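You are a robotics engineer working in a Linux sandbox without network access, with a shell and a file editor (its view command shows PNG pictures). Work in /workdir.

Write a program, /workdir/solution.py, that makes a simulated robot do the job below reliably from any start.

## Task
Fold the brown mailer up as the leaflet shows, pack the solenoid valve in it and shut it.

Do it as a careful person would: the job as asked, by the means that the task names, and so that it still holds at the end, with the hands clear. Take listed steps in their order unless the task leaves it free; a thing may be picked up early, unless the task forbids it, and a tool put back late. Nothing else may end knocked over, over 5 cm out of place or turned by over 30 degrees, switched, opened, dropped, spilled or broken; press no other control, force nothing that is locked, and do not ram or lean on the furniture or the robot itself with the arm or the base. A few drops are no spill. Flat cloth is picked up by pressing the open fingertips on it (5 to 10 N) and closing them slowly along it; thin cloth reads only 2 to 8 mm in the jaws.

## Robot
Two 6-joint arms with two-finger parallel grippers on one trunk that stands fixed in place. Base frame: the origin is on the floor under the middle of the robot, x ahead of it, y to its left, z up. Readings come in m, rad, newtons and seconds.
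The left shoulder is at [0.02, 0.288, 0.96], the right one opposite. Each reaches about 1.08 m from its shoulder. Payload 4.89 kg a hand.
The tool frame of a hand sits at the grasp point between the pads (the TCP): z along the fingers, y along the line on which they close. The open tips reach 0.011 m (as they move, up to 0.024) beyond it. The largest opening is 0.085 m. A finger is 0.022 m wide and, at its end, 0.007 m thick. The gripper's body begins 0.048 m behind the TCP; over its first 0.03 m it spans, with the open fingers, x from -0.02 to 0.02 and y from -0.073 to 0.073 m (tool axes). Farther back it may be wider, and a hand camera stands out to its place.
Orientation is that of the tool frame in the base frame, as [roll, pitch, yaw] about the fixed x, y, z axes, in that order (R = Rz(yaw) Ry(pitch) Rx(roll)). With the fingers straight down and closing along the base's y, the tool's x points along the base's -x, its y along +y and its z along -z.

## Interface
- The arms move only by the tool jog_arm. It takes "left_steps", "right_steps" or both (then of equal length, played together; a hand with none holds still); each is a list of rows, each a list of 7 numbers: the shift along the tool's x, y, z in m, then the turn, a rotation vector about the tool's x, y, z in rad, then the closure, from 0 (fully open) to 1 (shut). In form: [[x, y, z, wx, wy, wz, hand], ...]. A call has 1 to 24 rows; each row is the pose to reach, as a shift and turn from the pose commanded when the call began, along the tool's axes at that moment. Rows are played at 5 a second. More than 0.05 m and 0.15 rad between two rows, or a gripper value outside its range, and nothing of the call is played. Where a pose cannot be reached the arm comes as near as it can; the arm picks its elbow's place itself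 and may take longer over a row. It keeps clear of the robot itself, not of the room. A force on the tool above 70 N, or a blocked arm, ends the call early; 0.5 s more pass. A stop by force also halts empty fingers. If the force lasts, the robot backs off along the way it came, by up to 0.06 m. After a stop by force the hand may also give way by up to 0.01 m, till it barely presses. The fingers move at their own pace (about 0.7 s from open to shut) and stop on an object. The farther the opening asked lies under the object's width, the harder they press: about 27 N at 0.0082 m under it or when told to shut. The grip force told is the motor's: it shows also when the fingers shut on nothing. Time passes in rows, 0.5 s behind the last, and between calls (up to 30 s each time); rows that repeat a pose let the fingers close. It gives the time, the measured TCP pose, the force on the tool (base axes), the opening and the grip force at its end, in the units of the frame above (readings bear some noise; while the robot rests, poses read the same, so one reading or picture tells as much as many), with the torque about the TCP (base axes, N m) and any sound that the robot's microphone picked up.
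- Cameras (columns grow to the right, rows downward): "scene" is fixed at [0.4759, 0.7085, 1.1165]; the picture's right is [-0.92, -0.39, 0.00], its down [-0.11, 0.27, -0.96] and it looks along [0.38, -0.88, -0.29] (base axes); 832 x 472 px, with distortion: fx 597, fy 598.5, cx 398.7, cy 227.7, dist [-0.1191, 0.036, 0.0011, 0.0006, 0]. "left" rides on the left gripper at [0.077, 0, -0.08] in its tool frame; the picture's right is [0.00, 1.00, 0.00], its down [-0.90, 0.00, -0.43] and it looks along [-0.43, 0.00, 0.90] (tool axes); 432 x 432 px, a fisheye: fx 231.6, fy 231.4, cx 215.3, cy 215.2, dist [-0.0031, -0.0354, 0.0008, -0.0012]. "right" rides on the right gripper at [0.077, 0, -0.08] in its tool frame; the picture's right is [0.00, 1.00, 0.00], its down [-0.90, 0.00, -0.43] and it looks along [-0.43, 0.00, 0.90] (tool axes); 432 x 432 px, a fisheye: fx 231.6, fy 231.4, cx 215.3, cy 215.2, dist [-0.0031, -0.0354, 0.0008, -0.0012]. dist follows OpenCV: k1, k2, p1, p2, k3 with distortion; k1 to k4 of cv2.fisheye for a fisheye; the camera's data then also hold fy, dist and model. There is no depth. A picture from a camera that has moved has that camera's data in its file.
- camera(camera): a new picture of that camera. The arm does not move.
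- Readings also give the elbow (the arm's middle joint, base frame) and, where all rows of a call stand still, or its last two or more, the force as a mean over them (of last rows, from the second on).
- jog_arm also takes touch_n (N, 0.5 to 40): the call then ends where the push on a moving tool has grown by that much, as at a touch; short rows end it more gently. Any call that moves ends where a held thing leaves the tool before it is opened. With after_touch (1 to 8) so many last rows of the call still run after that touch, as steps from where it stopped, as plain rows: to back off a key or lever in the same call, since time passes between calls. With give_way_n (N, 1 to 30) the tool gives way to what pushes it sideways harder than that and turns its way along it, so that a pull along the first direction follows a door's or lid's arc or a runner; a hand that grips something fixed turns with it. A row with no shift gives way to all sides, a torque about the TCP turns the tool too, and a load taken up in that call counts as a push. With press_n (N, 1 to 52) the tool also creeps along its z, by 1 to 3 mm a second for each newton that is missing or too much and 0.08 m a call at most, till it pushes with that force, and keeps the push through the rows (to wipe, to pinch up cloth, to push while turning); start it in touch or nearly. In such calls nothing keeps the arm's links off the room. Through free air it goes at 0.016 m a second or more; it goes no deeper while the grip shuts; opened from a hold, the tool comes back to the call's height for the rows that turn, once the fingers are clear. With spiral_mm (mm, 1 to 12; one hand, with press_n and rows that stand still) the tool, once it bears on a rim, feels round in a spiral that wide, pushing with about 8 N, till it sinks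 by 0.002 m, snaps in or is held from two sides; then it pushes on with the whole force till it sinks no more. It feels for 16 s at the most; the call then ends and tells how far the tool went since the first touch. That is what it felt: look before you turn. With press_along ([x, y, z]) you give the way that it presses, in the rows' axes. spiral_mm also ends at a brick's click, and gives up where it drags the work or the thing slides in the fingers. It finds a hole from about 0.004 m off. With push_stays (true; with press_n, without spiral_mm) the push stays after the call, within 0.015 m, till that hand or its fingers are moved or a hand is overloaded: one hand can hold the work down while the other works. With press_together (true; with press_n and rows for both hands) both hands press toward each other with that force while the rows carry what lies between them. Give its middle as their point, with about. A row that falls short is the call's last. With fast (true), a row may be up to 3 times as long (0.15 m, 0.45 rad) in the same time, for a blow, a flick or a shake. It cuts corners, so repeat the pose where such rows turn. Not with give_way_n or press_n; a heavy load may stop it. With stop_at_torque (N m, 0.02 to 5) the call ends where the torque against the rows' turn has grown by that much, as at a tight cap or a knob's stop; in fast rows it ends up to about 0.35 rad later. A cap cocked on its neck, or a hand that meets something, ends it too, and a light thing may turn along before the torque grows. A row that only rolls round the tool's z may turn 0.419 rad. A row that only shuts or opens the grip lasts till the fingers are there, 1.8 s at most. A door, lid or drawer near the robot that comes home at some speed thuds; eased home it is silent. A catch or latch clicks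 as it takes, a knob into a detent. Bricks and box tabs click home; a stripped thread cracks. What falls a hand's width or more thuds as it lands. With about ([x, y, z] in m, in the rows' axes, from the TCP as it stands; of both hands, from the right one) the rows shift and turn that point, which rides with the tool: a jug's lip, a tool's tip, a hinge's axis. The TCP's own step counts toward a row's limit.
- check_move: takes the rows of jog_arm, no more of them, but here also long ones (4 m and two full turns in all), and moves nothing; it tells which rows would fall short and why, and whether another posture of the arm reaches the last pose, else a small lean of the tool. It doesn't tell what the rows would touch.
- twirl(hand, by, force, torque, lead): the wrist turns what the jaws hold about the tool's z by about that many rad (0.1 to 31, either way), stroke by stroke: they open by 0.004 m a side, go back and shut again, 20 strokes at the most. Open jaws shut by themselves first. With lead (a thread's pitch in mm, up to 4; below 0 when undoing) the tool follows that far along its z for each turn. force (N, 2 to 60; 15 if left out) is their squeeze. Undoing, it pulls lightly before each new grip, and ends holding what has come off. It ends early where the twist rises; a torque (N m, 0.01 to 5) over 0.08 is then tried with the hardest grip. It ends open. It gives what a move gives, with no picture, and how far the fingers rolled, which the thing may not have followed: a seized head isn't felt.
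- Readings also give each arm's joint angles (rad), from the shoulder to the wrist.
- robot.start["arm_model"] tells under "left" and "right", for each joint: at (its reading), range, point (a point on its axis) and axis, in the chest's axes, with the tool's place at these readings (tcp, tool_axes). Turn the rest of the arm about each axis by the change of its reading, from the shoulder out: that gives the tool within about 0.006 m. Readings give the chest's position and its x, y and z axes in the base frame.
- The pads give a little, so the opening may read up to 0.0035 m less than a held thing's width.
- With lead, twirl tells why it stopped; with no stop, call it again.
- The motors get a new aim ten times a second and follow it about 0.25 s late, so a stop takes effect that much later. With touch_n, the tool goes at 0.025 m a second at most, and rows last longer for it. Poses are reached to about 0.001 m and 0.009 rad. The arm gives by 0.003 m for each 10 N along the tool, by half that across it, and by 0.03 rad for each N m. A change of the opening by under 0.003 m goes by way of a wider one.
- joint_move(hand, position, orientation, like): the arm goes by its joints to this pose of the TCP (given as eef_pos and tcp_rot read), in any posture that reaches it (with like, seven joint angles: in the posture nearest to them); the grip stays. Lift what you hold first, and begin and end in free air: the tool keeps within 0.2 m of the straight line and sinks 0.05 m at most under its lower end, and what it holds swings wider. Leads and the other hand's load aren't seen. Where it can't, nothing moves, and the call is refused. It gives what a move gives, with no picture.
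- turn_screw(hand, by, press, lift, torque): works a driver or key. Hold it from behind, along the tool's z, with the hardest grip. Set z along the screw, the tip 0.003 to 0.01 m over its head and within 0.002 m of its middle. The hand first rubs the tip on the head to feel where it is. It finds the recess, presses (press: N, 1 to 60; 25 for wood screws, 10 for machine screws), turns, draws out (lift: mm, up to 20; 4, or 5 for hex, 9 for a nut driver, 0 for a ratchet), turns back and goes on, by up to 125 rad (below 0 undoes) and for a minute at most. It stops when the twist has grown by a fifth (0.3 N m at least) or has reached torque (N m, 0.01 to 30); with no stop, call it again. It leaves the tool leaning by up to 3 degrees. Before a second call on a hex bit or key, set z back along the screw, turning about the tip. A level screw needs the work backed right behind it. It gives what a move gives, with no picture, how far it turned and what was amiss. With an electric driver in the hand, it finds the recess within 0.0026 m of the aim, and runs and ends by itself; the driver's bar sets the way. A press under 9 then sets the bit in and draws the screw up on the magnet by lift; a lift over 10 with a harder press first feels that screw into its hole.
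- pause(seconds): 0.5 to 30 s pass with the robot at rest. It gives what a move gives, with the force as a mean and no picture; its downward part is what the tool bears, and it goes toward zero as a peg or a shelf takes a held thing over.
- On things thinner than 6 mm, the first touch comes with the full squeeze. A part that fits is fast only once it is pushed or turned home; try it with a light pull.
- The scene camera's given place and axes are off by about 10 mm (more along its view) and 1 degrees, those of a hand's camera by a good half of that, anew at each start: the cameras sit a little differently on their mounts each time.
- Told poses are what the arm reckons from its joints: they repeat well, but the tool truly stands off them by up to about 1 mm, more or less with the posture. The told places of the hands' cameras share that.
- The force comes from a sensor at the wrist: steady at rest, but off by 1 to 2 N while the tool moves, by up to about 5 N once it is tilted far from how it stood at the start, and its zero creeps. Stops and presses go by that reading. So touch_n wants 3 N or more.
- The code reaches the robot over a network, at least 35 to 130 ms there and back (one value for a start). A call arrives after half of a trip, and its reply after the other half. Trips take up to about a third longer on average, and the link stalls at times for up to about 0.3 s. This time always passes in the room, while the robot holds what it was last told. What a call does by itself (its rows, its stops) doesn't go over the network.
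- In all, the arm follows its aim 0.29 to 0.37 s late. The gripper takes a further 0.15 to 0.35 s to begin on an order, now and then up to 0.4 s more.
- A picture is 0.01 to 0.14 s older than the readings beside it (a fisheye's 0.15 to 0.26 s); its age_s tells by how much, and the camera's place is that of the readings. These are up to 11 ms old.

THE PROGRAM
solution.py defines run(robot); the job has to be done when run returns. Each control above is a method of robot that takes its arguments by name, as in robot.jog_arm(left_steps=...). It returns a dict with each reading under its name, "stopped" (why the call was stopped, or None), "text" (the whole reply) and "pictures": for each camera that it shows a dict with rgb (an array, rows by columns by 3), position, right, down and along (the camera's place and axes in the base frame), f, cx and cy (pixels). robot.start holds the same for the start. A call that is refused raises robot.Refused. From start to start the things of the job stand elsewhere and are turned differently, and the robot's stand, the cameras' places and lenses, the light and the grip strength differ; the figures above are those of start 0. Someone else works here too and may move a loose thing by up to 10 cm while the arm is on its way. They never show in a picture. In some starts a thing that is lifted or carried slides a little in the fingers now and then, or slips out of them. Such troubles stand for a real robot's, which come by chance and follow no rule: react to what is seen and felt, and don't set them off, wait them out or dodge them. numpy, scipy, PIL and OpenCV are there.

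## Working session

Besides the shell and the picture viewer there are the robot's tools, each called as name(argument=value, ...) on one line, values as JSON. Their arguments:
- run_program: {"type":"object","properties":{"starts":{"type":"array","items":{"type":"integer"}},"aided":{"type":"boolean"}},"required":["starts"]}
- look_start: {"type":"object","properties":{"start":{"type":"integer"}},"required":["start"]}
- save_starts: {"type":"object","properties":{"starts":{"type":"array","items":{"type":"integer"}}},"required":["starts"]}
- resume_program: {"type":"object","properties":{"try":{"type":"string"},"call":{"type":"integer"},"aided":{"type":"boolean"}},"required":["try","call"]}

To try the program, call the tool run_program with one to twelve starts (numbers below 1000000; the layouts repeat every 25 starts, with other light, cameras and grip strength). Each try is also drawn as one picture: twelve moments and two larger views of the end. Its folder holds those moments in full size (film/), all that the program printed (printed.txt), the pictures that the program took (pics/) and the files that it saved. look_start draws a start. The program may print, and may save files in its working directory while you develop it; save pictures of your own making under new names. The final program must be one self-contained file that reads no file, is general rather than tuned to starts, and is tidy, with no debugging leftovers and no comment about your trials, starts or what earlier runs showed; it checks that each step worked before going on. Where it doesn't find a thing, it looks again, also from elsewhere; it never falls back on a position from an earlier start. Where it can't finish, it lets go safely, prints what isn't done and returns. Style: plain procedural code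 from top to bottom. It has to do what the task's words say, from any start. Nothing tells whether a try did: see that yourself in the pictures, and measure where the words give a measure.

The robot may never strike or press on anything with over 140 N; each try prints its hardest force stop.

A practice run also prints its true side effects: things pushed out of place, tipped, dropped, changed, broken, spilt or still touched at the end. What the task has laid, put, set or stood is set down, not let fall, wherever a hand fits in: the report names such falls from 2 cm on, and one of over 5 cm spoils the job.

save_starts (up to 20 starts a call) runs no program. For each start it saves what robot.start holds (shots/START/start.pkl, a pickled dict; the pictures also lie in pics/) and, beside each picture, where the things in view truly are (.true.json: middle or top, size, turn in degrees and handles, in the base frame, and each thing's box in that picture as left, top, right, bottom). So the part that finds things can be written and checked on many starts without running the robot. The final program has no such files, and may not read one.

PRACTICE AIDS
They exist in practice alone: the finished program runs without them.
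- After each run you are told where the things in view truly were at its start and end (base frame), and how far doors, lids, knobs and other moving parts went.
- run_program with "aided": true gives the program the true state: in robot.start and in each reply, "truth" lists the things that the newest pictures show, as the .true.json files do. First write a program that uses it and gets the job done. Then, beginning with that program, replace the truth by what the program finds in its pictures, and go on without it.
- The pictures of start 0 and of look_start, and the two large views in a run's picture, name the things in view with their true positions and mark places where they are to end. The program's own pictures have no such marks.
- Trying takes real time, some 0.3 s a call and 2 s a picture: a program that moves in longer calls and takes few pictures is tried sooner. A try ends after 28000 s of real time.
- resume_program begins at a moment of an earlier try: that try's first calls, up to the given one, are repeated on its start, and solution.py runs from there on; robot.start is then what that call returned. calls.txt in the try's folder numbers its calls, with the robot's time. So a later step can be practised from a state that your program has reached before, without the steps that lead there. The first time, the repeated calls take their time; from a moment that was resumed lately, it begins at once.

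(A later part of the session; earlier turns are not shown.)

run_program(starts=[224,225,226,227,228,229,230,231,232,233,234,235], aided=false)

```text
start 224: the program ran to its end; ended at 467 s after 226 calls; force stops 0; side effects: none; picture: runs/068_start224/film.png
truly, at the start (base frame, m): brown mailer middle [0.729, 0.024, 0.741], turned -108.0 degrees; solenoid valve middle [0.853, -0.187, 0.753], turned -175.0 degrees; brown mailer inside top [0.733, 0.022, 0.743], turned -108.0 degrees; brown mailer right inner wall middle [0.672, -0.15, 0.741], turned to 0.0 degrees (shut 90.0, open 0.0); brown mailer right wall top middle [0.682, -0.121, 0.741], turned to 0.0 degrees (shut 90.0, open 0.0); brown mailer right front ear middle [0.618, -0.059, 0.741], turned to -0.0 degrees (shut 90.0, open 0.0); brown mailer right outer wall middle [0.692, -0.091, 0.741], turned to -0.0 degrees (shut 90.0, open 0.0); brown mailer left front ear middle [0.689, 0.156, 0.741], turned to -0.0 degrees (shut 90.0, open 0.0); brown mailer right back ear middle [0.77, -0.109, 0.741], turned to 0.0 degrees (shut 90.0, open 0.0); brown mailer left inner wall middle [0.786, 0.197, 0.741], turned to 0.0 degrees (shut 90.0, open 0.0); brown mailer left wall top middle [0.777, 0.168, 0.741], turned to 0.0 degrees (shut 90.0, open 0.0); brown mailer left outer wall middle [0.767, 0.139, 0.741], turned to -0.0 degrees (shut 90.0, open 0.0); brown mailer front wall middle [0.652, 0.049, 0.741], turned to 0.0 degrees (shut 90.0, open 0.0); brown mailer right lid wing middle [0.852, -0.124, 0.741], turned to 0.0 degrees (shut 90.0, open 0.0); brown mailer left back ear middle [0.841, 0.106, 0.741], turned to 0.0 degrees (shut 90.0, open 0.0)
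truly, at the end (base frame, m): brown mailer left wall top middle [0.641, 0.091, 0.797], turned to 88.9 degrees (shut 90.0, open 0.0); brown mailer right wall top middle [0.638, -0.089, 0.797], turned to 86.8 degrees (shut 90.0, open 0.0); brown mailer left outer wall middle [0.641, 0.094, 0.769], turned to 89.5 degrees (shut 90.0, open 0.0); brown mailer right outer wall middle [0.638, -0.093, 0.769], turned to 89.5 degrees (shut 90.0, open 0.0); brown mailer left inner wall middle [0.641, 0.087, 0.77], turned to 90.3 degrees (shut 90.0, open 0.0); brown mailer right inner wall middle [0.638, -0.085, 0.77], turned to 92.4 degrees (shut 90.0, open 0.0); brown mailer lid middle [0.64, 0.001, 0.794], turned to 91.1 degrees (shut 90.0, open 0.0); brown mailer front wall middle [0.584, 0.002, 0.769], turned to 87.6 degrees (shut 90.0, open 0.0); brown mailer tuck flap middle [0.588, 0.002, 0.768], turned to 88.4 degrees (shut 90.0, open 0.0); brown mailer back wall middle [0.693, 0.0, 0.769], turned to 91.4 degrees (shut 90.0, open 0.0)
truly, parts that move: brown mailer right inner wall turns from 90 (shut) to 0 (open) degrees: 0 at the start, 0 to 104.6 on the way, 92.4 at the end; brown mailer right wall top turns from 90 (shut) to 0 (open) degrees: 0 at the start, 0 to 91.7 on the way, 86.8 at the end; brown mailer right front ear turns from 90 (shut) to 0 (open) degrees: -0 at the start, -0.2 to 159.4 on the way, 89.5 at the end; brown mailer right outer wall turns from 90 (shut) to 0 (open) degrees: -0 at the start, -0 to 90.5 on the way, 89.5 at the end; brown mailer left front ear turns from 90 (shut) to 0 (open) degrees: -0 at the start, -0.2 to 156.9 on the way, 89.5 at the end; brown mailer right back ear turns from 90 (shut) to 0 (open) degrees: 0 at the start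, -2.2 to 151.7 on the way, 89.5 at the end; brown mailer left inner wall turns from 90 (shut) to 0 (open) degrees: 0 at the start, 0 to 108.5 on the way, 90.3 at the end; brown mailer left wall top turns from 90 (shut) to 0 (open) degrees: 0 at the start, 0 to 90.8 on the way, 88.9 at the end
The mailer is folded, packed and shut.

start 225: the program ran to its end; ended at 456 s after 225 calls; force stops 0; side effects: none; picture: runs/068_start225/film.png
truly, at the start (base frame, m): brown mailer middle [0.759, 0.009, 0.741], turned -111.0 degrees; solenoid valve middle [0.726, -0.235, 0.753], turned 26.0 degrees; brown mailer inside top [0.762, 0.008, 0.743], turned -111.0 degrees; brown mailer left front ear middle [0.725, 0.144, 0.741], turned to -0.0 degrees (shut 90.0, open 0.0); brown mailer front wall middle [0.683, 0.039, 0.741], turned to 0.0 degrees (shut 90.0, open 0.0); brown mailer left outer wall middle [0.803, 0.122, 0.741], turned to -0.0 degrees (shut 90.0, open 0.0); brown mailer left wall top middle [0.814, 0.151, 0.741], turned to 0.0 degrees (shut 90.0, open 0.0); brown mailer left inner wall middle [0.825, 0.179, 0.741], turned to 0.0 degrees (shut 90.0, open 0.0); brown mailer right inner wall middle [0.693, -0.16, 0.741], turned to 0.0 degrees (shut 90.0, open 0.0); brown mailer right wall top middle [0.704, -0.132, 0.741], turned to 0.0 degrees (shut 90.0, open 0.0); brown mailer right outer wall middle [0.715, -0.103, 0.741], turned to -0.0 degrees (shut 90.0, open 0.0); brown mailer right front ear middle [0.643, -0.067, 0.741], turned to -0.0 degrees (shut 90.0, open 0.0); brown mailer left back ear middle [0.875, 0.086, 0.741], turned to 0.0 degrees (shut 90.0, open 0.0); brown mailer right back ear middle [0.792, -0.126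, 0.741], turned to 0.0 degrees (shut 90.0, open 0.0); brown mailer back wall middle [0.835, -0.02, 0.741], turned to -0.0 degrees (shut 90.0, open 0.0)
truly, at the end (base frame, m): brown mailer left wall top middle [0.649, 0.093, 0.797], turned to 90.4 degrees (shut 90.0, open 0.0); brown mailer right wall top middle [0.656, -0.088, 0.797], turned to 88.6 degrees (shut 90.0, open 0.0); brown mailer left outer wall middle [0.649, 0.096, 0.769], turned to 89.5 degrees (shut 90.0, open 0.0); brown mailer right outer wall middle [0.657, -0.091, 0.769], turned to 89.5 degrees (shut 90.0, open 0.0); brown mailer left inner wall middle [0.649, 0.089, 0.769], turned to 88.8 degrees (shut 90.0, open 0.0); brown mailer right inner wall middle [0.656, -0.084, 0.77], turned to 90.7 degrees (shut 90.0, open 0.0); brown mailer lid middle [0.653, 0.003, 0.794], turned to 91.1 degrees (shut 90.0, open 0.0); brown mailer front wall middle [0.597, 0.0, 0.769], turned to 87.1 degrees (shut 90.0, open 0.0); brown mailer tuck flap middle [0.601, 0.0, 0.768], turned to 88.3 degrees (shut 90.0, open 0.0)
truly, parts that move: brown mailer left front ear turns from 90 (shut) to 0 (open) degrees: -0 at the start, -0.2 to 157.4 on the way, 89.5 at the end; brown mailer front wall turns from 90 (shut) to 0 (open) degrees: 0 at the start, -0.9 to 134.3 on the way, 87.1 at the end; brown mailer left outer wall turns from 90 (shut) to 0 (open) degrees: -0 at the start, -0 to 90.5 on the way, 89.5 at the end; brown mailer left wall top turns from 90 (shut) to 0 (open) degrees: 0 at the start, 0 to 99.4 on the way, 90.4 at the end; brown mailer left inner wall turns from 90 (shut) to 0 (open) degrees: 0 at the start, 0 to 109.1 on the way, 88.8 at the end; brown mailer right inner wall turns from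 90 (shut) to 0 (open) degrees: 0 at the start, 0 to 104.1 on the way, 90.7 at the end; brown mailer right wall top turns from 90 (shut) to 0 (open) degrees: 0 at the start, 0 to 99.3 on the way, 88.6 at the end; brown mailer right outer wall turns from 90 (shut) to 0 (open) degrees: -0 at the start, -0 to 90.4 on the way, 89.5 at the end
The mailer is folded, packed and shut.

start 226: the program ran to its end; ended at 456 s after 214 calls; force stops 0; side effects: none; picture: runs/068_start226/film.png
truly, at the start (base frame, m): brown mailer middle [0.726, -0.041, 0.741], turned -89.0 degrees; solenoid valve middle [0.801, -0.371, 0.753], turned 144.0 degrees; brown mailer inside top [0.73, -0.041, 0.743], turned -89.0 degrees; brown mailer left front ear middle [0.643, 0.07, 0.741], turned to -0.0 degrees (shut 90.0, open 0.0); brown mailer right front ear middle [0.649, -0.157, 0.741], turned to -0.0 degrees (shut 90.0, open 0.0); brown mailer left inner wall middle [0.722, 0.141, 0.741], turned to 0.0 degrees (shut 90.0, open 0.0); brown mailer left wall top middle [0.722, 0.111, 0.741], turned to 0.0 degrees (shut 90.0, open 0.0); brown mailer left outer wall middle [0.723, 0.08, 0.741], turned to -0.0 degrees (shut 90.0, open 0.0); brown mailer right inner wall middle [0.731, -0.223, 0.741], turned to 0.0 degrees (shut 90.0, open 0.0); brown mailer right wall top middle [0.73, -0.193, 0.741], turned to 0.0 degrees (shut 90.0, open 0.0); brown mailer front wall middle [0.645, -0.043, 0.741], turned to -0.0 degrees (shut 90.0, open 0.0); brown mailer right outer wall middle [0.729, -0.162, 0.741], turned to -0.0 degrees (shut 90.0, open 0.0); brown mailer left back ear middle [0.803, 0.074, 0.741], turned to 0.0 degrees (shut 90.0, open 0.0);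 brown mailer right back ear middle [0.809, -0.153, 0.741], turned to 0.0 degrees (shut 90.0, open 0.0); brown mailer back wall middle [0.808, -0.039, 0.741], turned to -0.0 degrees (shut 90.0, open 0.0)
truly, at the end (base frame, m): brown mailer left wall top middle [0.706, 0.089, 0.797], turned to 90.2 degrees (shut 90.0, open 0.0); brown mailer right wall top middle [0.705, -0.091, 0.797], turned to 87.5 degrees (shut 90.0, open 0.0); brown mailer left outer wall middle [0.706, 0.093, 0.769], turned to 89.5 degrees (shut 90.0, open 0.0); brown mailer right outer wall middle [0.705, -0.094, 0.769], turned to 89.5 degrees (shut 90.0, open 0.0); brown mailer right inner wall middle [0.705, -0.087, 0.77], turned to 91.8 degrees (shut 90.0, open 0.0); brown mailer left inner wall middle [0.706, 0.086, 0.769], turned to 89.0 degrees (shut 90.0, open 0.0); brown mailer lid middle [0.706, -0.001, 0.794], turned to 91.1 degrees (shut 90.0, open 0.0); brown mailer front wall middle [0.651, -0.001, 0.769], turned to 88.4 degrees (shut 90.0, open 0.0)
truly, parts that move: brown mailer left front ear turns from 90 (shut) to 0 (open) degrees: -0 at the start, -0.1 to 156.8 on the way, 89.5 at the end; brown mailer right front ear turns from 90 (shut) to 0 (open) degrees: -0 at the start, -0.1 to 158.2 on the way, 89.5 at the end; brown mailer left inner wall turns from 90 (shut) to 0 (open) degrees: 0 at the start, 0 to 106.7 on the way, 89 at the end; brown mailer left wall top turns from 90 (shut) to 0 (open) degrees: 0 at the start, 0 to 99.4 on the way, 90.2 at the end; brown mailer left outer wall turns from 90 (shut) to 0 (open) degrees: -0 at the start, -0 to 90.5 on the way, 89.5 at the end; brown mailer right inner wall turns from 90 (shut) to 0 (open) degrees: 0 at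 the start, 0 to 110.8 on the way, 91.8 at the end; brown mailer right wall top turns from 90 (shut) to 0 (open) degrees: 0 at the start, 0 to 99.2 on the way, 87.5 at the end; brown mailer front wall turns from 90 (shut) to 0 (open) degrees: -0 at the start, -1.1 to 134.1 on the way, 88.4 at the end
The mailer is folded, packed and shut.

start 227: the program ran to its end; ended at 446 s after 223 calls; force stops 0; side effects: none; picture: runs/068_start227/film.png
truly, at the start (base frame, m): brown mailer middle [0.773, -0.018, 0.741], turned -94.0 degrees; solenoid valve middle [0.949, -0.243, 0.753], turned 119.0 degrees; brown mailer inside top [0.777, -0.018, 0.743], turned -94.0 degrees; brown mailer left front ear middle [0.7, 0.1, 0.741], turned to -0.0 degrees (shut 90.0, open 0.0); brown mailer right front ear middle [0.686, -0.126, 0.741], turned to -0.0 degrees (shut 90.0, open 0.0); brown mailer right inner wall middle [0.761, -0.2, 0.741], turned to 0.0 degrees (shut 90.0, open 0.0); brown mailer right wall top middle [0.763, -0.17, 0.741], turned to 0.0 degrees (shut 90.0, open 0.0); brown mailer front wall middle [0.692, -0.013, 0.741], turned to -0.0 degrees (shut 90.0, open 0.0); brown mailer left inner wall middle [0.784, 0.164, 0.741], turned to 0.0 degrees (shut 90.0, open 0.0); brown mailer left wall top middle [0.783, 0.134, 0.741], turned to 0.0 degrees (shut 90.0, open 0.0); brown mailer left outer wall middle [0.781, 0.103, 0.741], turned to -0.0 degrees (shut 90.0, open 0.0); brown mailer right outer wall middle [0.765, -0.139, 0.741], turned to -0.0 degrees (shut 90.0, open 0.0); brown mailer right back ear middle [0.846, -0.136, 0.741], turned to 0.0 degrees (shut 90.0, open 0.0); brown mailer left back ear middle [0.86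, 0.09, 0.741], turned to 0.0 degrees (shut 90.0, open 0.0)
truly, at the end (base frame, m): brown mailer left wall top middle [0.752, 0.089, 0.797], turned to 89.8 degrees (shut 90.0, open 0.0); brown mailer right wall top middle [0.756, -0.091, 0.797], turned to 88.6 degrees (shut 90.0, open 0.0); brown mailer left outer wall middle [0.752, 0.092, 0.769], turned to 89.5 degrees (shut 90.0, open 0.0); brown mailer right outer wall middle [0.756, -0.095, 0.769], turned to 89.5 degrees (shut 90.0, open 0.0); brown mailer left inner wall middle [0.752, 0.085, 0.77], turned to 89.4 degrees (shut 90.0, open 0.0); brown mailer right inner wall middle [0.756, -0.088, 0.77], turned to 90.6 degrees (shut 90.0, open 0.0); brown mailer lid middle [0.755, -0.001, 0.794], turned to 91.1 degrees (shut 90.0, open 0.0); brown mailer front wall middle [0.699, -0.002, 0.769], turned to 87.8 degrees (shut 90.0, open 0.0); brown mailer tuck flap middle [0.703, -0.002, 0.768], turned to 88.4 degrees (shut 90.0, open 0.0)
truly, parts that move: brown mailer left front ear turns from 90 (shut) to 0 (open) degrees: -0 at the start, -0.4 to 157.7 on the way, 89.4 at the end; brown mailer right front ear turns from 90 (shut) to 0 (open) degrees: -0 at the start, -0.4 to 158.5 on the way, 89.4 at the end; brown mailer right inner wall turns from 90 (shut) to 0 (open) degrees: 0 at the start, 0 to 107.5 on the way, 90.6 at the end; brown mailer right wall top turns from 90 (shut) to 0 (open) degrees: 0 at the start, 0 to 99.2 on the way, 88.6 at the end; brown mailer front wall turns from 90 (shut) to 0 (open) degrees: -0 at the start, -1.1 to 134.4 on the way, 87.8 at the end; brown mailer left inner wall turns from 90 (shut) to 0 (open) degrees: 0 at the start, 0 to 108.9 on the way, 89.4 at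 the end; brown mailer left wall top turns from 90 (shut) to 0 (open) degrees: 0 at the start, 0 to 99.3 on the way, 89.8 at the end; brown mailer left outer wall turns from 90 (shut) to 0 (open) degrees: -0 at the start, -0 to 90.5 on the way, 89.5 at the end
The mailer is folded, packed and shut.

start 228: the program ran to its end; ended at 467 s after 219 calls; force stops 0; side effects: none; picture: runs/068_start228/film.png
truly, at the start (base frame, m): brown mailer middle [0.78, 0.001, 0.741], turned -49.0 degrees; solenoid valve middle [0.833, -0.332, 0.753], turned 167.0 degrees; brown mailer inside top [0.783, 0.003, 0.743], turned -49.0 degrees; strip rack middle [0.299, -0.845, 0.752], turned -90.0 degrees; brown mailer left inner wall middle [0.661, 0.139, 0.741], turned to 0.0 degrees (shut 90.0, open 0.0); brown mailer left wall top middle [0.681, 0.116, 0.741], turned to 0.0 degrees (shut 90.0, open 0.0); brown mailer left front ear middle [0.645, 0.034, 0.741], turned to -0.0 degrees (shut 90.0, open 0.0); brown mailer left outer wall middle [0.701, 0.092, 0.741], turned to -0.0 degrees (shut 90.0, open 0.0); brown mailer left back ear middle [0.766, 0.139, 0.741], turned to 0.0 degrees (shut 90.0, open 0.0)
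truly, at the end (base frame, m): brown mailer left wall top middle [0.703, 0.094, 0.796], turned to 90.5 degrees (shut 90.0, open 0.0); brown mailer right wall top middle [0.701, -0.087, 0.797], turned to 87.4 degrees (shut 90.0, open 0.0); brown mailer left front ear middle [0.672, 0.094, 0.768], turned to 89.4 degrees (shut 90.0, open 0.0); brown mailer left outer wall middle [0.703, 0.097, 0.769], turned to 89.5 degrees (shut 90.0, open 0.0); brown mailer left lid wing middle [0.703, 0.084, 0.774], turned to 94.9 degrees (shut 90.0, open 0.0); brown mailer right outer wall middle [0.701, -0.09, 0.769], turned to 89.5 degrees (shut 90.0, open 0.0); brown mailer left inner wall middle [0.703, 0.09, 0.769], turned to 88.8 degrees (shut 90.0, open 0.0); brown mailer right inner wall middle [0.701, -0.083, 0.77], turned to 91.8 degrees (shut 90.0, open 0.0); brown mailer lid middle [0.702, 0.004, 0.794], turned to 91.1 degrees (shut 90.0, open 0.0); brown mailer front wall middle [0.647, 0.004, 0.769], turned to 88.3 degrees (shut 90.0, open 0.0); brown mailer tuck flap middle [0.65, 0.004, 0.768], turned to 88.4 degrees (shut 90.0, open 0.0)
truly, parts that move: brown mailer left inner wall turns from 90 (shut) to 0 (open) degrees: 0 at the start, 0 to 109.1 on the way, 88.8 at the end; brown mailer left wall top turns from 90 (shut) to 0 (open) degrees: 0 at the start, 0 to 99.2 on the way, 90.5 at the end; brown mailer left front ear turns from 90 (shut) to 0 (open) degrees: -0 at the start, -0.1 to 155.3 on the way, 89.4 at the end; brown mailer left outer wall turns from 90 (shut) to 0 (open) degrees: -0 at the start, -0 to 90.5 on the way, 89.5 at the end; brown mailer left back ear turns from 90 (shut) to 0 (open) degrees: 0 at the start, -0.6 to 154.7 on the way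, 89.5 at the end; brown mailer right front ear turns from 90 (shut) to 0 (open) degrees: -0 at the start, -0.1 to 157.9 on the way, 89.5 at the end; brown mailer front wall turns from 90 (shut) to 0 (open) degrees: 0 at the start, -0.8 to 134.1 on the way, 88.3 at the end; brown mailer left lid wing turns from 90 (shut) to 0 (open) degrees: 0 at the start, -3.6 to 163.7 on the way, 94.9 at the end
The mailer is folded, packed and shut.

start 229: the program ran to its end; ended at 511 s after 253 calls; force stops 0; side effects: none; picture: runs/068_start229/film.png
truly, at the start (base frame, m): brown mailer middle [0.789, -0.03, 0.741], turned 35.0 degrees; solenoid valve middle [0.903, -0.323, 0.753], turned 88.0 degrees; brown mailer inside top [0.787, -0.027, 0.743], turned 35.0 degrees; brown mailer left lid wing middle [0.613, 0.046, 0.741], turned to 0.0 degrees (shut 90.0, open 0.0); brown mailer tuck flap middle [0.655, 0.165, 0.741], turned to -0.0 degrees (shut 90.0, open 0.0); brown mailer lid middle [0.698, 0.103, 0.741], turned to -0.0 degrees (shut 90.0, open 0.0); brown mailer left back ear middle [0.651, -0.029, 0.741], turned to 0.0 degrees (shut 90.0, open 0.0); strip rack middle [0.299, -0.845, 0.752], turned -90.0 degrees; brown mailer back wall middle [0.743, 0.037, 0.741], turned to -0.0 degrees (shut 90.0, open 0.0); brown mailer right lid wing middle [0.781, 0.161, 0.741], turned to 0.0 degrees (shut 90.0, open 0.0); brown mailer left outer wall middle [0.69, -0.099, 0.741], turned to -0.0 degrees (shut 90.0, open 0.0); brown mailer left wall top middle [0.664, -0.116, 0.741], turned to 0.0 degrees (shut 90.0, open 0.0); brown mailer left inner wall middle [0.639, -0.134, 0.741], turned to 0.0 degrees (shut 90.0, open 0.0); brown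 mailer right back ear middle [0.838, 0.1, 0.741], turned to 0.0 degrees (shut 90.0, open 0.0)
truly, at the end (base frame, m): brown mailer right wall top middle [0.715, -0.09, 0.797], turned to 88.6 degrees (shut 90.0, open 0.0); brown mailer left wall top middle [0.704, 0.09, 0.797], turned to 90.3 degrees (shut 90.0, open 0.0); brown mailer right outer wall middle [0.715, -0.094, 0.769], turned to 89.5 degrees (shut 90.0, open 0.0); brown mailer left outer wall middle [0.703, 0.093, 0.769], turned to 89.5 degrees (shut 90.0, open 0.0); brown mailer right inner wall middle [0.715, -0.086, 0.77], turned to 90.7 degrees (shut 90.0, open 0.0); brown mailer left inner wall middle [0.704, 0.086, 0.769], turned to 89.0 degrees (shut 90.0, open 0.0); brown mailer lid middle [0.71, 0.0, 0.794], turned to 91.1 degrees (shut 90.0, open 0.0); brown mailer front wall middle [0.655, -0.004, 0.769], turned to 89.0 degrees (shut 90.0, open 0.0)
truly, parts that move: brown mailer left lid wing turns from 90 (shut) to 0 (open) degrees: 0 at the start, 0 to 160.8 on the way, 93.1 at the end; brown mailer tuck flap turns from 90 (shut) to 0 (open) degrees: -0 at the start, -0.6 to 110.1 on the way, 88.4 at the end; brown mailer lid turns from 90 (shut) to 0 (open) degrees: -0 at the start, -10 to 91.2 on the way, 91.1 at the end; brown mailer left back ear turns from 90 (shut) to 0 (open) degrees: 0 at the start, -1 to 151.5 on the way, 89.5 at the end; brown mailer back wall turns from 90 (shut) to 0 (open) degrees: -0 at the start, -0.5 to 134.8 on the way, 91.4 at the end; brown mailer right lid wing turns from 90 (shut) to 0 (open) degrees: 0 at the start, -0.7 to 167 on the way, 96.6 at the end; brown mailer left outer wall turns from 90 (shut) to 0 (open) degrees: -0 at the start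, -0 to 90.5 on the way, 89.5 at the end; brown mailer left wall top turns from 90 (shut) to 0 (open) degrees: 0 at the start, 0 to 99.2 on the way, 90.3 at the end
The mailer is folded, packed and shut.

start 230: the program ran to its end; ended at 472 s after 226 calls; force stops 0; side effects: none; picture: runs/068_start230/film.png
truly, at the start (base frame, m): brown mailer middle [0.745, 0.013, 0.741], turned -48.0 degrees; solenoid valve middle [0.851, -0.205, 0.753], turned -155.0 degrees; brown mailer inside top [0.748, 0.016, 0.743], turned -48.0 degrees; brown mailer left inner wall middle [0.623, 0.149, 0.741], turned to 0.0 degrees (shut 90.0, open 0.0); brown mailer left wall top middle [0.643, 0.126, 0.741], turned to 0.0 degrees (shut 90.0, open 0.0); brown mailer left back ear middle [0.728, 0.151, 0.741], turned to 0.0 degrees (shut 90.0, open 0.0); brown mailer left outer wall middle [0.664, 0.103, 0.741], turned to -0.0 degrees (shut 90.0, open 0.0); brown mailer left lid wing middle [0.797, 0.197, 0.741], turned to 0.0 degrees (shut 90.0, open 0.0); brown mailer left front ear middle [0.609, 0.044, 0.741], turned to -0.0 degrees (shut 90.0, open 0.0); brown mailer back wall middle [0.805, 0.068, 0.741], turned to -0.0 degrees (shut 90.0, open 0.0); brown mailer lid middle [0.865, 0.121, 0.741], turned to -0.0 degrees (shut 90.0, open 0.0); brown mailer front wall middle [0.684, -0.041, 0.741], turned to 0.0 degrees (shut 90.0, open 0.0); brown mailer right front ear middle [0.761, -0.125, 0.741], turned to -0.0 degrees (shut 90.0, open 0.0); brown mailer tuck flap middle [0.921, 0.172, 0.741], turned to -0.0 degrees (shut 90.0, open 0.0); brown mailer right back ear middle [0.88, -0.018, 0.741], turned to 0.0 degrees (shut 90.0, open 0.0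); brown mailer right inner wall middle [0.866, -0.122, 0.741], turned to 0.0 degrees (shut 90.0, open 0.0)
truly, at the end (base frame, m): brown mailer middle [0.654, 0.0, 0.741], turned -92.0 degrees; brown mailer left wall top middle [0.657, 0.09, 0.797], turned to 90.2 degrees (shut 90.0, open 0.0); brown mailer right wall top middle [0.651, -0.09, 0.797], turned to 88.3 degrees (shut 90.0, open 0.0); brown mailer left outer wall middle [0.657, 0.094, 0.769], turned to 89.5 degrees (shut 90.0, open 0.0); brown mailer right outer wall middle [0.651, -0.093, 0.769], turned to 89.5 degrees (shut 90.0, open 0.0); brown mailer right inner wall middle [0.651, -0.086, 0.77], turned to 90.9 degrees (shut 90.0, open 0.0); brown mailer left inner wall middle [0.657, 0.087, 0.769], turned to 89.1 degrees (shut 90.0, open 0.0); brown mailer lid middle [0.654, 0.0, 0.794], turned to 91.1 degrees (shut 90.0, open 0.0); brown mailer front wall middle [0.599, 0.002, 0.769], turned to 88.8 degrees (shut 90.0, open 0.0)
truly, parts that move: brown mailer left inner wall turns from 90 (shut) to 0 (open) degrees: 0 at the start, 0 to 106.5 on the way, 89.1 at the end; brown mailer left wall top turns from 90 (shut) to 0 (open) degrees: 0 at the start, 0 to 98.5 on the way, 90.2 at the end; brown mailer left back ear turns from 90 (shut) to 0 (open) degrees: 0 at the start, -0.7 to 153.5 on the way, 89.5 at the end; brown mailer left outer wall turns from 90 (shut) to 0 (open) degrees: -0 at the start, -0 to 90.4 on the way, 89.5 at the end; brown mailer left lid wing turns from 90 (shut) to 0 (open) degrees: 0 at the start, 0 to 163.4 on the way, 94.7 at the end; brown mailer left front ear turns from 90 (shut) to 0 (open) degrees: -0 at the start, -0 to 155.1 on the way, 89.5 at the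 end; brown mailer back wall turns from 90 (shut) to 0 (open) degrees: -0 at the start, -0.6 to 134.6 on the way, 91.4 at the end; brown mailer lid turns from 90 (shut) to 0 (open) degrees: -0 at the start, -7.5 to 91.2 on the way, 91.1 at the end
The mailer is folded, packed and shut.

start 231: the program ran to its end; ended at 531 s after 278 calls; force stops 0; side effects: none; picture: runs/068_start231/film.png
truly, at the start (base frame, m): brown mailer middle [0.727, 0.037, 0.741], turned -63.0 degrees; solenoid valve middle [0.938, -0.218, 0.753], turned 97.0 degrees; brown mailer inside top [0.731, 0.039, 0.743], turned -63.0 degrees; brown mailer left front ear middle [0.604, 0.102, 0.741], turned to -0.0 degrees (shut 90.0, open 0.0); brown mailer left inner wall middle [0.645, 0.199, 0.741], turned to 0.0 degrees (shut 90.0, open 0.0); brown mailer left wall top middle [0.658, 0.172, 0.741], turned to 0.0 degrees (shut 90.0, open 0.0); brown mailer left outer wall middle [0.672, 0.145, 0.741], turned to -0.0 degrees (shut 90.0, open 0.0); brown mailer front wall middle [0.655, 0.0, 0.741], turned to 0.0 degrees (shut 90.0, open 0.0); brown mailer left back ear middle [0.747, 0.175, 0.741], turned to 0.0 degrees (shut 90.0, open 0.0); brown mailer back wall middle [0.8, 0.074, 0.741], turned to -0.0 degrees (shut 90.0, open 0.0); brown mailer right front ear middle [0.707, -0.1, 0.741], turned to -0.0 degrees (shut 90.0, open 0.0); brown mailer left lid wing middle [0.826, 0.201, 0.741], turned to 0.0 degrees (shut 90.0, open 0.0); brown mailer right inner wall middle [0.81, -0.125, 0.741], turned to 0.0 degrees (shut 90.0, open 0.0); brown mailer right wall top middle [0.796, -0.098, 0.741], turned to 0.0 degrees (shut 90.0, open 0.0); brown mailer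 right outer wall middle [0.782, -0.071, 0.741], turned to -0.0 degrees (shut 90.0, open 0.0); brown mailer lid middle [0.871, 0.11, 0.741], turned to -0.0 degrees (shut 90.0, open 0.0)
truly, at the end (base frame, m): brown mailer middle [0.683, 0.116, 0.741], turned -89.0 degrees; solenoid valve middle [0.684, 0.116, 0.756], turned 90.0 degrees; brown mailer inside top [0.687, 0.116, 0.743], turned -89.0 degrees; brown mailer left lid wing middle [0.724, 0.197, 0.851], turned to 94.1 degrees (shut 90.0, open 0.0); brown mailer right lid wing middle [0.726, 0.036, 0.851], turned to 94.2 degrees (shut 90.0, open 0.0); brown mailer left wall top middle [0.682, 0.206, 0.796], turned to 90.6 degrees (shut 90.0, open 0.0); brown mailer right wall top middle [0.685, 0.026, 0.797], turned to 88.5 degrees (shut 90.0, open 0.0); brown mailer tuck flap middle [0.732, 0.117, 0.918], turned to 49.0 degrees (shut 90.0, open 0.0); brown mailer right front ear middle [0.653, 0.025, 0.768], turned to 89.4 degrees (shut 90.0, open 0.0); brown mailer left outer wall middle [0.682, 0.209, 0.769], turned to 89.5 degrees (shut 90.0, open 0.0); brown mailer right outer wall middle [0.685, 0.022, 0.769], turned to 89.5 degrees (shut 90.0, open 0.0); brown mailer left inner wall middle [0.682, 0.202, 0.769], turned to 88.6 degrees (shut 90.0, open 0.0); brown mailer right inner wall middle [0.685, 0.03, 0.77], turned to 90.7 degrees (shut 90.0, open 0.0); brown mailer lid middle [0.745, 0.117, 0.849], turned to 0.2 degrees (shut 90.0, open 0.0); brown mailer front wall middle [0.629, 0.115, 0.769], turned to 88.3 degrees (shut 90.0, open 0.0); brown mailer back wall middle [0.739, 0.117, 0.769], turned to 85.8 degrees (shut 90.0, open 0.0)
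truly, parts that move: brown mailer left front ear turns from 90 (shut) to 0 (open) degrees: -0 at the start, -1.1 to 156.3 on the way, 89.4 at the end; brown mailer left inner wall turns from 90 (shut) to 0 (open) degrees: 0 at the start, 0 to 103.2 on the way, 88.6 at the end; brown mailer left wall top turns from 90 (shut) to 0 (open) degrees: 0 at the start, 0 to 99.3 on the way, 90.6 at the end; brown mailer left outer wall turns from 90 (shut) to 0 (open) degrees: -0 at the start, -0 to 90.5 on the way, 89.5 at the end; brown mailer front wall turns from 90 (shut) to 0 (open) degrees: 0 at the start, -1 to 134.8 on the way, 88.3 at the end; brown mailer left back ear turns from 90 (shut) to 0 (open) degrees: 0 at the start, -0.7 to 152.9 on the way, 89.4 at the end; brown mailer back wall turns from 90 (shut) to 0 (open) degrees: -0 at the start, -0.6 to 134.6 on the way, 85.8 at the end; brown mailer right front ear turns from 90 (shut) to 0 (open) degrees: -0 at the start, -1.1 to 158.1 on the way, 89.4 at the end
Not done: shutting the lid (it did not stay folded: lid, tuck flap).

start 232: the program ran to its end; ended at 441 s after 218 calls; force stops 0; side effects: none; picture: runs/068_start232/film.png
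truly, at the start (base frame, m): brown mailer middle [0.755, -0.081, 0.741], turned -88.0 degrees; solenoid valve middle [0.885, -0.391, 0.753], turned -27.0 degrees; brown mailer inside top [0.759, -0.081, 0.743], turned -88.0 degrees; brown mailer left front ear middle [0.67, 0.029, 0.741], turned to -0.0 degrees (shut 90.0, open 0.0); brown mailer left wall top middle [0.748, 0.071, 0.741], turned to 0.0 degrees (shut 90.0, open 0.0); brown mailer left inner wall middle [0.747, 0.101, 0.741], turned to 0.0 degrees (shut 90.0, open 0.0); brown mailer left outer wall middle [0.75, 0.04, 0.741], turned to -0.0 degrees (shut 90.0, open 0.0); brown mailer front wall middle [0.674, -0.084, 0.741], turned to 0.0 degrees (shut 90.0, open 0.0); brown mailer left back ear middle [0.83, 0.036, 0.741], turned to 0.0 degrees (shut 90.0, open 0.0); brown mailer back wall middle [0.836, -0.077, 0.741], turned to -0.0 degrees (shut 90.0, open 0.0); brown mailer right front ear middle [0.68, -0.198, 0.741], turned to -0.0 degrees (shut 90.0, open 0.0); brown mailer left lid wing middle [0.913, 0.028, 0.741], turned to 0.0 degrees (shut 90.0, open 0.0); brown mailer right outer wall middle [0.76, -0.202, 0.741], turned to -0.0 degrees (shut 90.0, open 0.0); brown mailer lid middle [0.916, -0.074, 0.741], turned to -0.0 degrees (shut 90.0, open 0.0); brown mailer right inner wall middle [0.763, -0.263, 0.741], turned to 0.0 degrees (shut 90.0, open 0.0); brown mailer right wall top middle [0.761, -0.232, 0.741], turned to 0.0 degrees (shut 90.0, open 0.0)
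truly, at the end (base frame, m): brown mailer left wall top middle [0.707, 0.092, 0.797], turned to 90.3 degrees (shut 90.0, open 0.0); brown mailer right wall top middle [0.7, -0.088, 0.797], turned to 88.2 degrees (shut 90.0, open 0.0); brown mailer right front ear middle [0.668, -0.087, 0.769], turned to 89.4 degrees (shut 90.0, open 0.0); brown mailer left outer wall middle [0.707, 0.095, 0.769], turned to 89.5 degrees (shut 90.0, open 0.0); brown mailer right outer wall middle [0.7, -0.092, 0.769], turned to 89.5 degrees (shut 90.0, open 0.0); brown mailer left lid wing middle [0.708, 0.082, 0.774], turned to 94.1 degrees (shut 90.0, open 0.0); brown mailer left inner wall middle [0.707, 0.088, 0.769], turned to 89.0 degrees (shut 90.0, open 0.0); brown mailer right inner wall middle [0.7, -0.084, 0.77], turned to 91.0 degrees (shut 90.0, open 0.0); brown mailer lid middle [0.705, 0.002, 0.794], turned to 92.4 degrees (shut 90.0, open 0.0); brown mailer front wall middle [0.648, 0.004, 0.769], turned to 86.6 degrees (shut 90.0, open 0.0); brown mailer tuck flap middle [0.653, 0.004, 0.768], turned to 86.9 degrees (shut 90.0, open 0.0); brown mailer back wall middle [0.758, 0.0, 0.769], turned to 90.2 degrees (shut 90.0, open 0.0)
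truly, parts that move: brown mailer left front ear turns from 90 (shut) to 0 (open) degrees: -0 at the start, -0.1 to 157.7 on the way, 89.4 at the end; brown mailer left wall top turns from 90 (shut) to 0 (open) degrees: 0 at the start, 0 to 99.3 on the way, 90.3 at the end; brown mailer left inner wall turns from 90 (shut) to 0 (open) degrees: 0 at the start, 0 to 107.7 on the way, 89 at the end; brown mailer left outer wall turns from 90 (shut) to 0 (open) degrees: -0 at the start, -0 to 90.5 on the way, 89.5 at the end; brown mailer front wall turns from 90 (shut) to 0 (open) degrees: 0 at the start, -1.1 to 133.8 on the way, 86.6 at the end; brown mailer left back ear turns from 90 (shut) to 0 (open) degrees: 0 at the start, -1.2 to 154.7 on the way, 89.5 at the end; brown mailer back wall turns from 90 (shut) to 0 (open) degrees: -0 at the start, -0.6 to 134.9 on the way, 90.2 at the end; brown mailer right front ear turns from 90 (shut) to 0 (open) degrees: -0 at the start, -0 to 157.4 on the way, 89.4 at the end
The mailer is folded, packed and shut.

start 233: the program ran to its end; ended at 469 s after 226 calls; force stops 0; side effects: none; picture: runs/068_start233/film.png
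truly, at the start (base frame, m): brown mailer middle [0.751, 0.125, 0.741], turned -102.0 degrees; solenoid valve middle [0.817, -0.196, 0.753], turned 111.0 degrees; brown mailer inside top [0.755, 0.124, 0.743], turned -102.0 degrees; brown mailer left front ear middle [0.696, 0.252, 0.741], turned to -0.0 degrees (shut 90.0, open 0.0); brown mailer front wall middle [0.671, 0.142, 0.741], turned to 0.0 degrees (shut 90.0, open 0.0); brown mailer left outer wall middle [0.776, 0.243, 0.741], turned to -0.0 degrees (shut 90.0, open 0.0); brown mailer left wall top middle [0.782, 0.273, 0.741], turned to 0.0 degrees (shut 90.0, open 0.0); brown mailer left inner wall middle [0.789, 0.303, 0.741], turned to 0.0 degrees (shut 90.0, open 0.0); brown mailer right inner wall middle [0.712, -0.054, 0.741], turned to 0.0 degrees (shut 90.0, open 0.0); brown mailer right front ear middle [0.649, 0.03, 0.741], turned to -0.0 degrees (shut 90.0, open 0.0); brown mailer right wall top middle [0.719, -0.024, 0.741], turned to 0.0 degrees (shut 90.0, open 0.0); brown mailer left back ear middle [0.853, 0.219, 0.741], turned to 0.0 degrees (shut 90.0, open 0.0); brown mailer right outer wall middle [0.725, 0.006, 0.741], turned to -0.0 degrees (shut 90.0, open 0.0); brown mailer back wall middle [0.831, 0.107, 0.741], turned to -0.0 degrees (shut 90.0, open 0.0); brown mailer right back ear middle [0.805, -0.003, 0.741], turned to 0.0 degrees (shut 90.0, open 0.0); brown mailer left lid wing middle [0.931, 0.19, 0.741], turned to 0.0 degrees (shut 90.0, open 0.0)
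truly, at the end (base frame, m): brown mailer left wall top middle [0.706, 0.089, 0.797], turned to 90.1 degrees (shut 90.0, open 0.0); brown mailer right wall top middle [0.715, -0.091, 0.797], turned to 88.0 degrees (shut 90.0, open 0.0); brown mailer left outer wall middle [0.705, 0.093, 0.769], turned to 89.5 degrees (shut 90.0, open 0.0); brown mailer right outer wall middle [0.716, -0.094, 0.769], turned to 89.5 degrees (shut 90.0, open 0.0); brown mailer left inner wall middle [0.706, 0.086, 0.769], turned to 89.2 degrees (shut 90.0, open 0.0); brown mailer right inner wall middle [0.715, -0.087, 0.77], turned to 91.2 degrees (shut 90.0, open 0.0); brown mailer lid middle [0.711, -0.001, 0.794], turned to 91.1 degrees (shut 90.0, open 0.0); brown mailer front wall middle [0.656, -0.004, 0.769], turned to 88.4 degrees (shut 90.0, open 0.0)
truly, parts that move: brown mailer left front ear turns from 90 (shut) to 0 (open) degrees: -0 at the start, -1.5 to 157.4 on the way, 89.4 at the end; brown mailer front wall turns from 90 (shut) to 0 (open) degrees: 0 at the start, -0.9 to 135.1 on the way, 88.4 at the end; brown mailer left outer wall turns from 90 (shut) to 0 (open) degrees: -0 at the start, -0 to 90.5 on the way, 89.5 at the end; brown mailer left wall top turns from 90 (shut) to 0 (open) degrees: 0 at the start, 0 to 99.1 on the way, 90.1 at the end; brown mailer left inner wall turns from 90 (shut) to 0 (open) degrees: 0 at the start, -0.1 to 107.5 on the way, 89.2 at the end; brown mailer right inner wall turns from 90 (shut) to 0 (open) degrees: 0 at the start, 0 to 109.2 on the way, 91.2 at the end; brown mailer right front ear turns from 90 (shut) to 0 (open) degrees: -0 at the start, -1.5 to 156.2 on the way, 89.4 at the end; brown mailer right wall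 top turns from 90 (shut) to 0 (open) degrees: 0 at the start, 0 to 99.2 on the way, 88 at the end
The mailer is folded, packed and shut.

start 234: the program ran to its end; ended at 470 s after 229 calls; force stops 0; side effects: none; picture: runs/068_start234/film.png
truly, at the start (base frame, m): brown mailer middle [0.655, -0.272, 0.741], turned -88.0 degrees; solenoid valve middle [0.911, -0.48, 0.753], turned 37.0 degrees; brown mailer inside top [0.659, -0.272, 0.743], turned -88.0 degrees; brown mailer left inner wall middle [0.648, -0.09, 0.741], turned to 0.0 degrees (shut 90.0, open 0.0); brown mailer left wall top middle [0.649, -0.12, 0.741], turned to 0.0 degrees (shut 90.0, open 0.0); brown mailer right front ear middle [0.58, -0.389, 0.741], turned to -0.0 degrees (shut 90.0, open 0.0); brown mailer left outer wall middle [0.65, -0.151, 0.741], turned to -0.0 degrees (shut 90.0, open 0.0); brown mailer right inner wall middle [0.663, -0.454, 0.741], turned to 0.0 degrees (shut 90.0, open 0.0); brown mailer left back ear middle [0.731, -0.155, 0.741], turned to 0.0 degrees (shut 90.0, open 0.0); brown mailer left front ear middle [0.571, -0.162, 0.741], turned to -0.0 degrees (shut 90.0, open 0.0); brown mailer right wall top middle [0.662, -0.424, 0.741], turned to 0.0 degrees (shut 90.0, open 0.0); brown mailer right outer wall middle [0.66, -0.393, 0.741], turned to -0.0 degrees (shut 90.0, open 0.0); brown mailer left lid wing middle [0.813, -0.163, 0.741], turned to 0.0 degrees (shut 90.0, open 0.0); brown mailer front wall middle [0.574, -0.275, 0.741], turned to -0.0 degrees (shut 90.0, open 0.0); brown mailer right back ear middle [0.74, -0.382, 0.741], turned to 0.0 degrees (shut 90.0, open 0.0); brown mailer back wall middle [0.737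, -0.268, 0.741], turned to -0.0 degrees (shut 90.0, open 0.0)
truly, at the end (base frame, m): brown mailer right wall top middle [0.656, -0.089, 0.797], turned to 87.7 degrees (shut 90.0, open 0.0); brown mailer left wall top middle [0.644, 0.091, 0.797], turned to 90.2 degrees (shut 90.0, open 0.0); brown mailer right outer wall middle [0.656, -0.092, 0.769], turned to 89.5 degrees (shut 90.0, open 0.0); brown mailer left outer wall middle [0.644, 0.095, 0.769], turned to 89.5 degrees (shut 90.0, open 0.0); brown mailer right inner wall middle [0.656, -0.085, 0.77], turned to 91.5 degrees (shut 90.0, open 0.0); brown mailer left inner wall middle [0.645, 0.088, 0.769], turned to 89.1 degrees (shut 90.0, open 0.0); brown mailer lid middle [0.65, 0.001, 0.794], turned to 91.1 degrees (shut 90.0, open 0.0); brown mailer front wall middle [0.595, -0.002, 0.769], turned to 88.3 degrees (shut 90.0, open 0.0)
truly, parts that move: brown mailer left inner wall turns from 90 (shut) to 0 (open) degrees: 0 at the start, 0 to 108.6 on the way, 89.1 at the end; brown mailer left wall top turns from 90 (shut) to 0 (open) degrees: 0 at the start, 0 to 99.3 on the way, 90.2 at the end; brown mailer right front ear turns from 90 (shut) to 0 (open) degrees: -0 at the start, -0.1 to 158.4 on the way, 89.5 at the end; brown mailer left outer wall turns from 90 (shut) to 0 (open) degrees: -0 at the start, -0 to 90.4 on the way, 89.5 at the end; brown mailer right inner wall turns from 90 (shut) to 0 (open) degrees: 0 at the start, -0.1 to 108.3 on the way, 91.5 at the end; brown mailer left back ear turns from 90 (shut) to 0 (open) degrees: 0 at the start, -2.1 to 151.6 on the way, 89.5 at the end; brown mailer left front ear turns from 90 (shut) to 0 (open) degrees: -0 at the start,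 -0 to 157.3 on the way, 89.5 at the end; brown mailer right wall top turns from 90 (shut) to 0 (open) degrees: 0 at the start, 0 to 99.2 on the way, 87.7 at the end
The mailer is folded, packed and shut.

start 235: the program ran to its end; ended at 468 s after 228 calls; force stops 0; side effects: none; picture: runs/068_start235/film.png
truly, at the start (base frame, m): brown mailer middle [0.742, -0.13, 0.741], turned -94.0 degrees; solenoid valve middle [0.853, -0.309, 0.753], turned 85.0 degrees; brown mailer inside top [0.746, -0.13, 0.743], turned -94.0 degrees; brown mailer right inner wall middle [0.729, -0.312, 0.741], turned to 0.0 degrees (shut 90.0, open 0.0); brown mailer right wall top middle [0.731, -0.281, 0.741], turned to 0.0 degrees (shut 90.0, open 0.0); brown mailer right front ear middle [0.654, -0.237, 0.741], turned to -0.0 degrees (shut 90.0, open 0.0); brown mailer right outer wall middle [0.733, -0.251, 0.741], turned to -0.0 degrees (shut 90.0, open 0.0); brown mailer left front ear middle [0.67, -0.011, 0.741], turned to -0.0 degrees (shut 90.0, open 0.0); brown mailer left inner wall middle [0.754, 0.052, 0.741], turned to 0.0 degrees (shut 90.0, open 0.0); brown mailer right back ear middle [0.814, -0.249, 0.741], turned to 0.0 degrees (shut 90.0, open 0.0); brown mailer left wall top middle [0.752, 0.022, 0.741], turned to 0.0 degrees (shut 90.0, open 0.0); brown mailer left outer wall middle [0.75, -0.009, 0.741], turned to -0.0 degrees (shut 90.0, open 0.0); brown mailer front wall middle [0.661, -0.124, 0.741], turned to 0.0 degrees (shut 90.0, open 0.0); brown mailer right lid wing middle [0.896, -0.243, 0.741], turned to 0.0 degrees (shut 90.0, open 0.0); brown mailer back wall middle [0.823, -0.136, 0.741], turned to -0.0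 degrees (shut 90.0, open 0.0); brown mailer left back ear middle [0.83, -0.022, 0.741], turned to 0.0 degrees (shut 90.0, open 0.0)
truly, at the end (base frame, m): brown mailer right wall top middle [0.66, -0.084, 0.797], turned to 87.7 degrees (shut 90.0, open 0.0); brown mailer left wall top middle [0.654, 0.097, 0.797], turned to 90.3 degrees (shut 90.0, open 0.0); brown mailer right outer wall middle [0.661, -0.087, 0.769], turned to 89.5 degrees (shut 90.0, open 0.0); brown mailer left outer wall middle [0.654, 0.1, 0.769], turned to 89.5 degrees (shut 90.0, open 0.0); brown mailer right inner wall middle [0.66, -0.08, 0.77], turned to 91.5 degrees (shut 90.0, open 0.0); brown mailer left inner wall middle [0.654, 0.093, 0.769], turned to 89.0 degrees (shut 90.0, open 0.0); brown mailer lid middle [0.657, 0.006, 0.794], turned to 91.1 degrees (shut 90.0, open 0.0); brown mailer front wall middle [0.602, 0.004, 0.769], turned to 88.3 degrees (shut 90.0, open 0.0)
truly, parts that move: brown mailer right inner wall turns from 90 (shut) to 0 (open) degrees: 0 at the start, 0 to 106.5 on the way, 91.5 at the end; brown mailer right wall top turns from 90 (shut) to 0 (open) degrees: 0 at the start, 0 to 99.3 on the way, 87.7 at the end; brown mailer right front ear turns from 90 (shut) to 0 (open) degrees: -0 at the start, -1.4 to 159.6 on the way, 89.4 at the end; brown mailer right outer wall turns from 90 (shut) to 0 (open) degrees: -0 at the start, -0 to 90.5 on the way, 89.5 at the end; brown mailer left front ear turns from 90 (shut) to 0 (open) degrees: -0 at the start, -1.4 to 156.9 on the way, 89.4 at the end; brown mailer left inner wall turns from 90 (shut) to 0 (open) degrees: 0 at the start, 0 to 106.5 on the way, 89 at the end; brown mailer right back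 ear turns from 90 (shut) to 0 (open) degrees: 0 at the start, -1.1 to 153.4 on the way, 89.5 at the end; brown mailer left wall top turns from 90 (shut) to 0 (open) degrees: 0 at the start, 0 to 99.3 on the way, 90.3 at the end
The mailer is folded, packed and shut.
```

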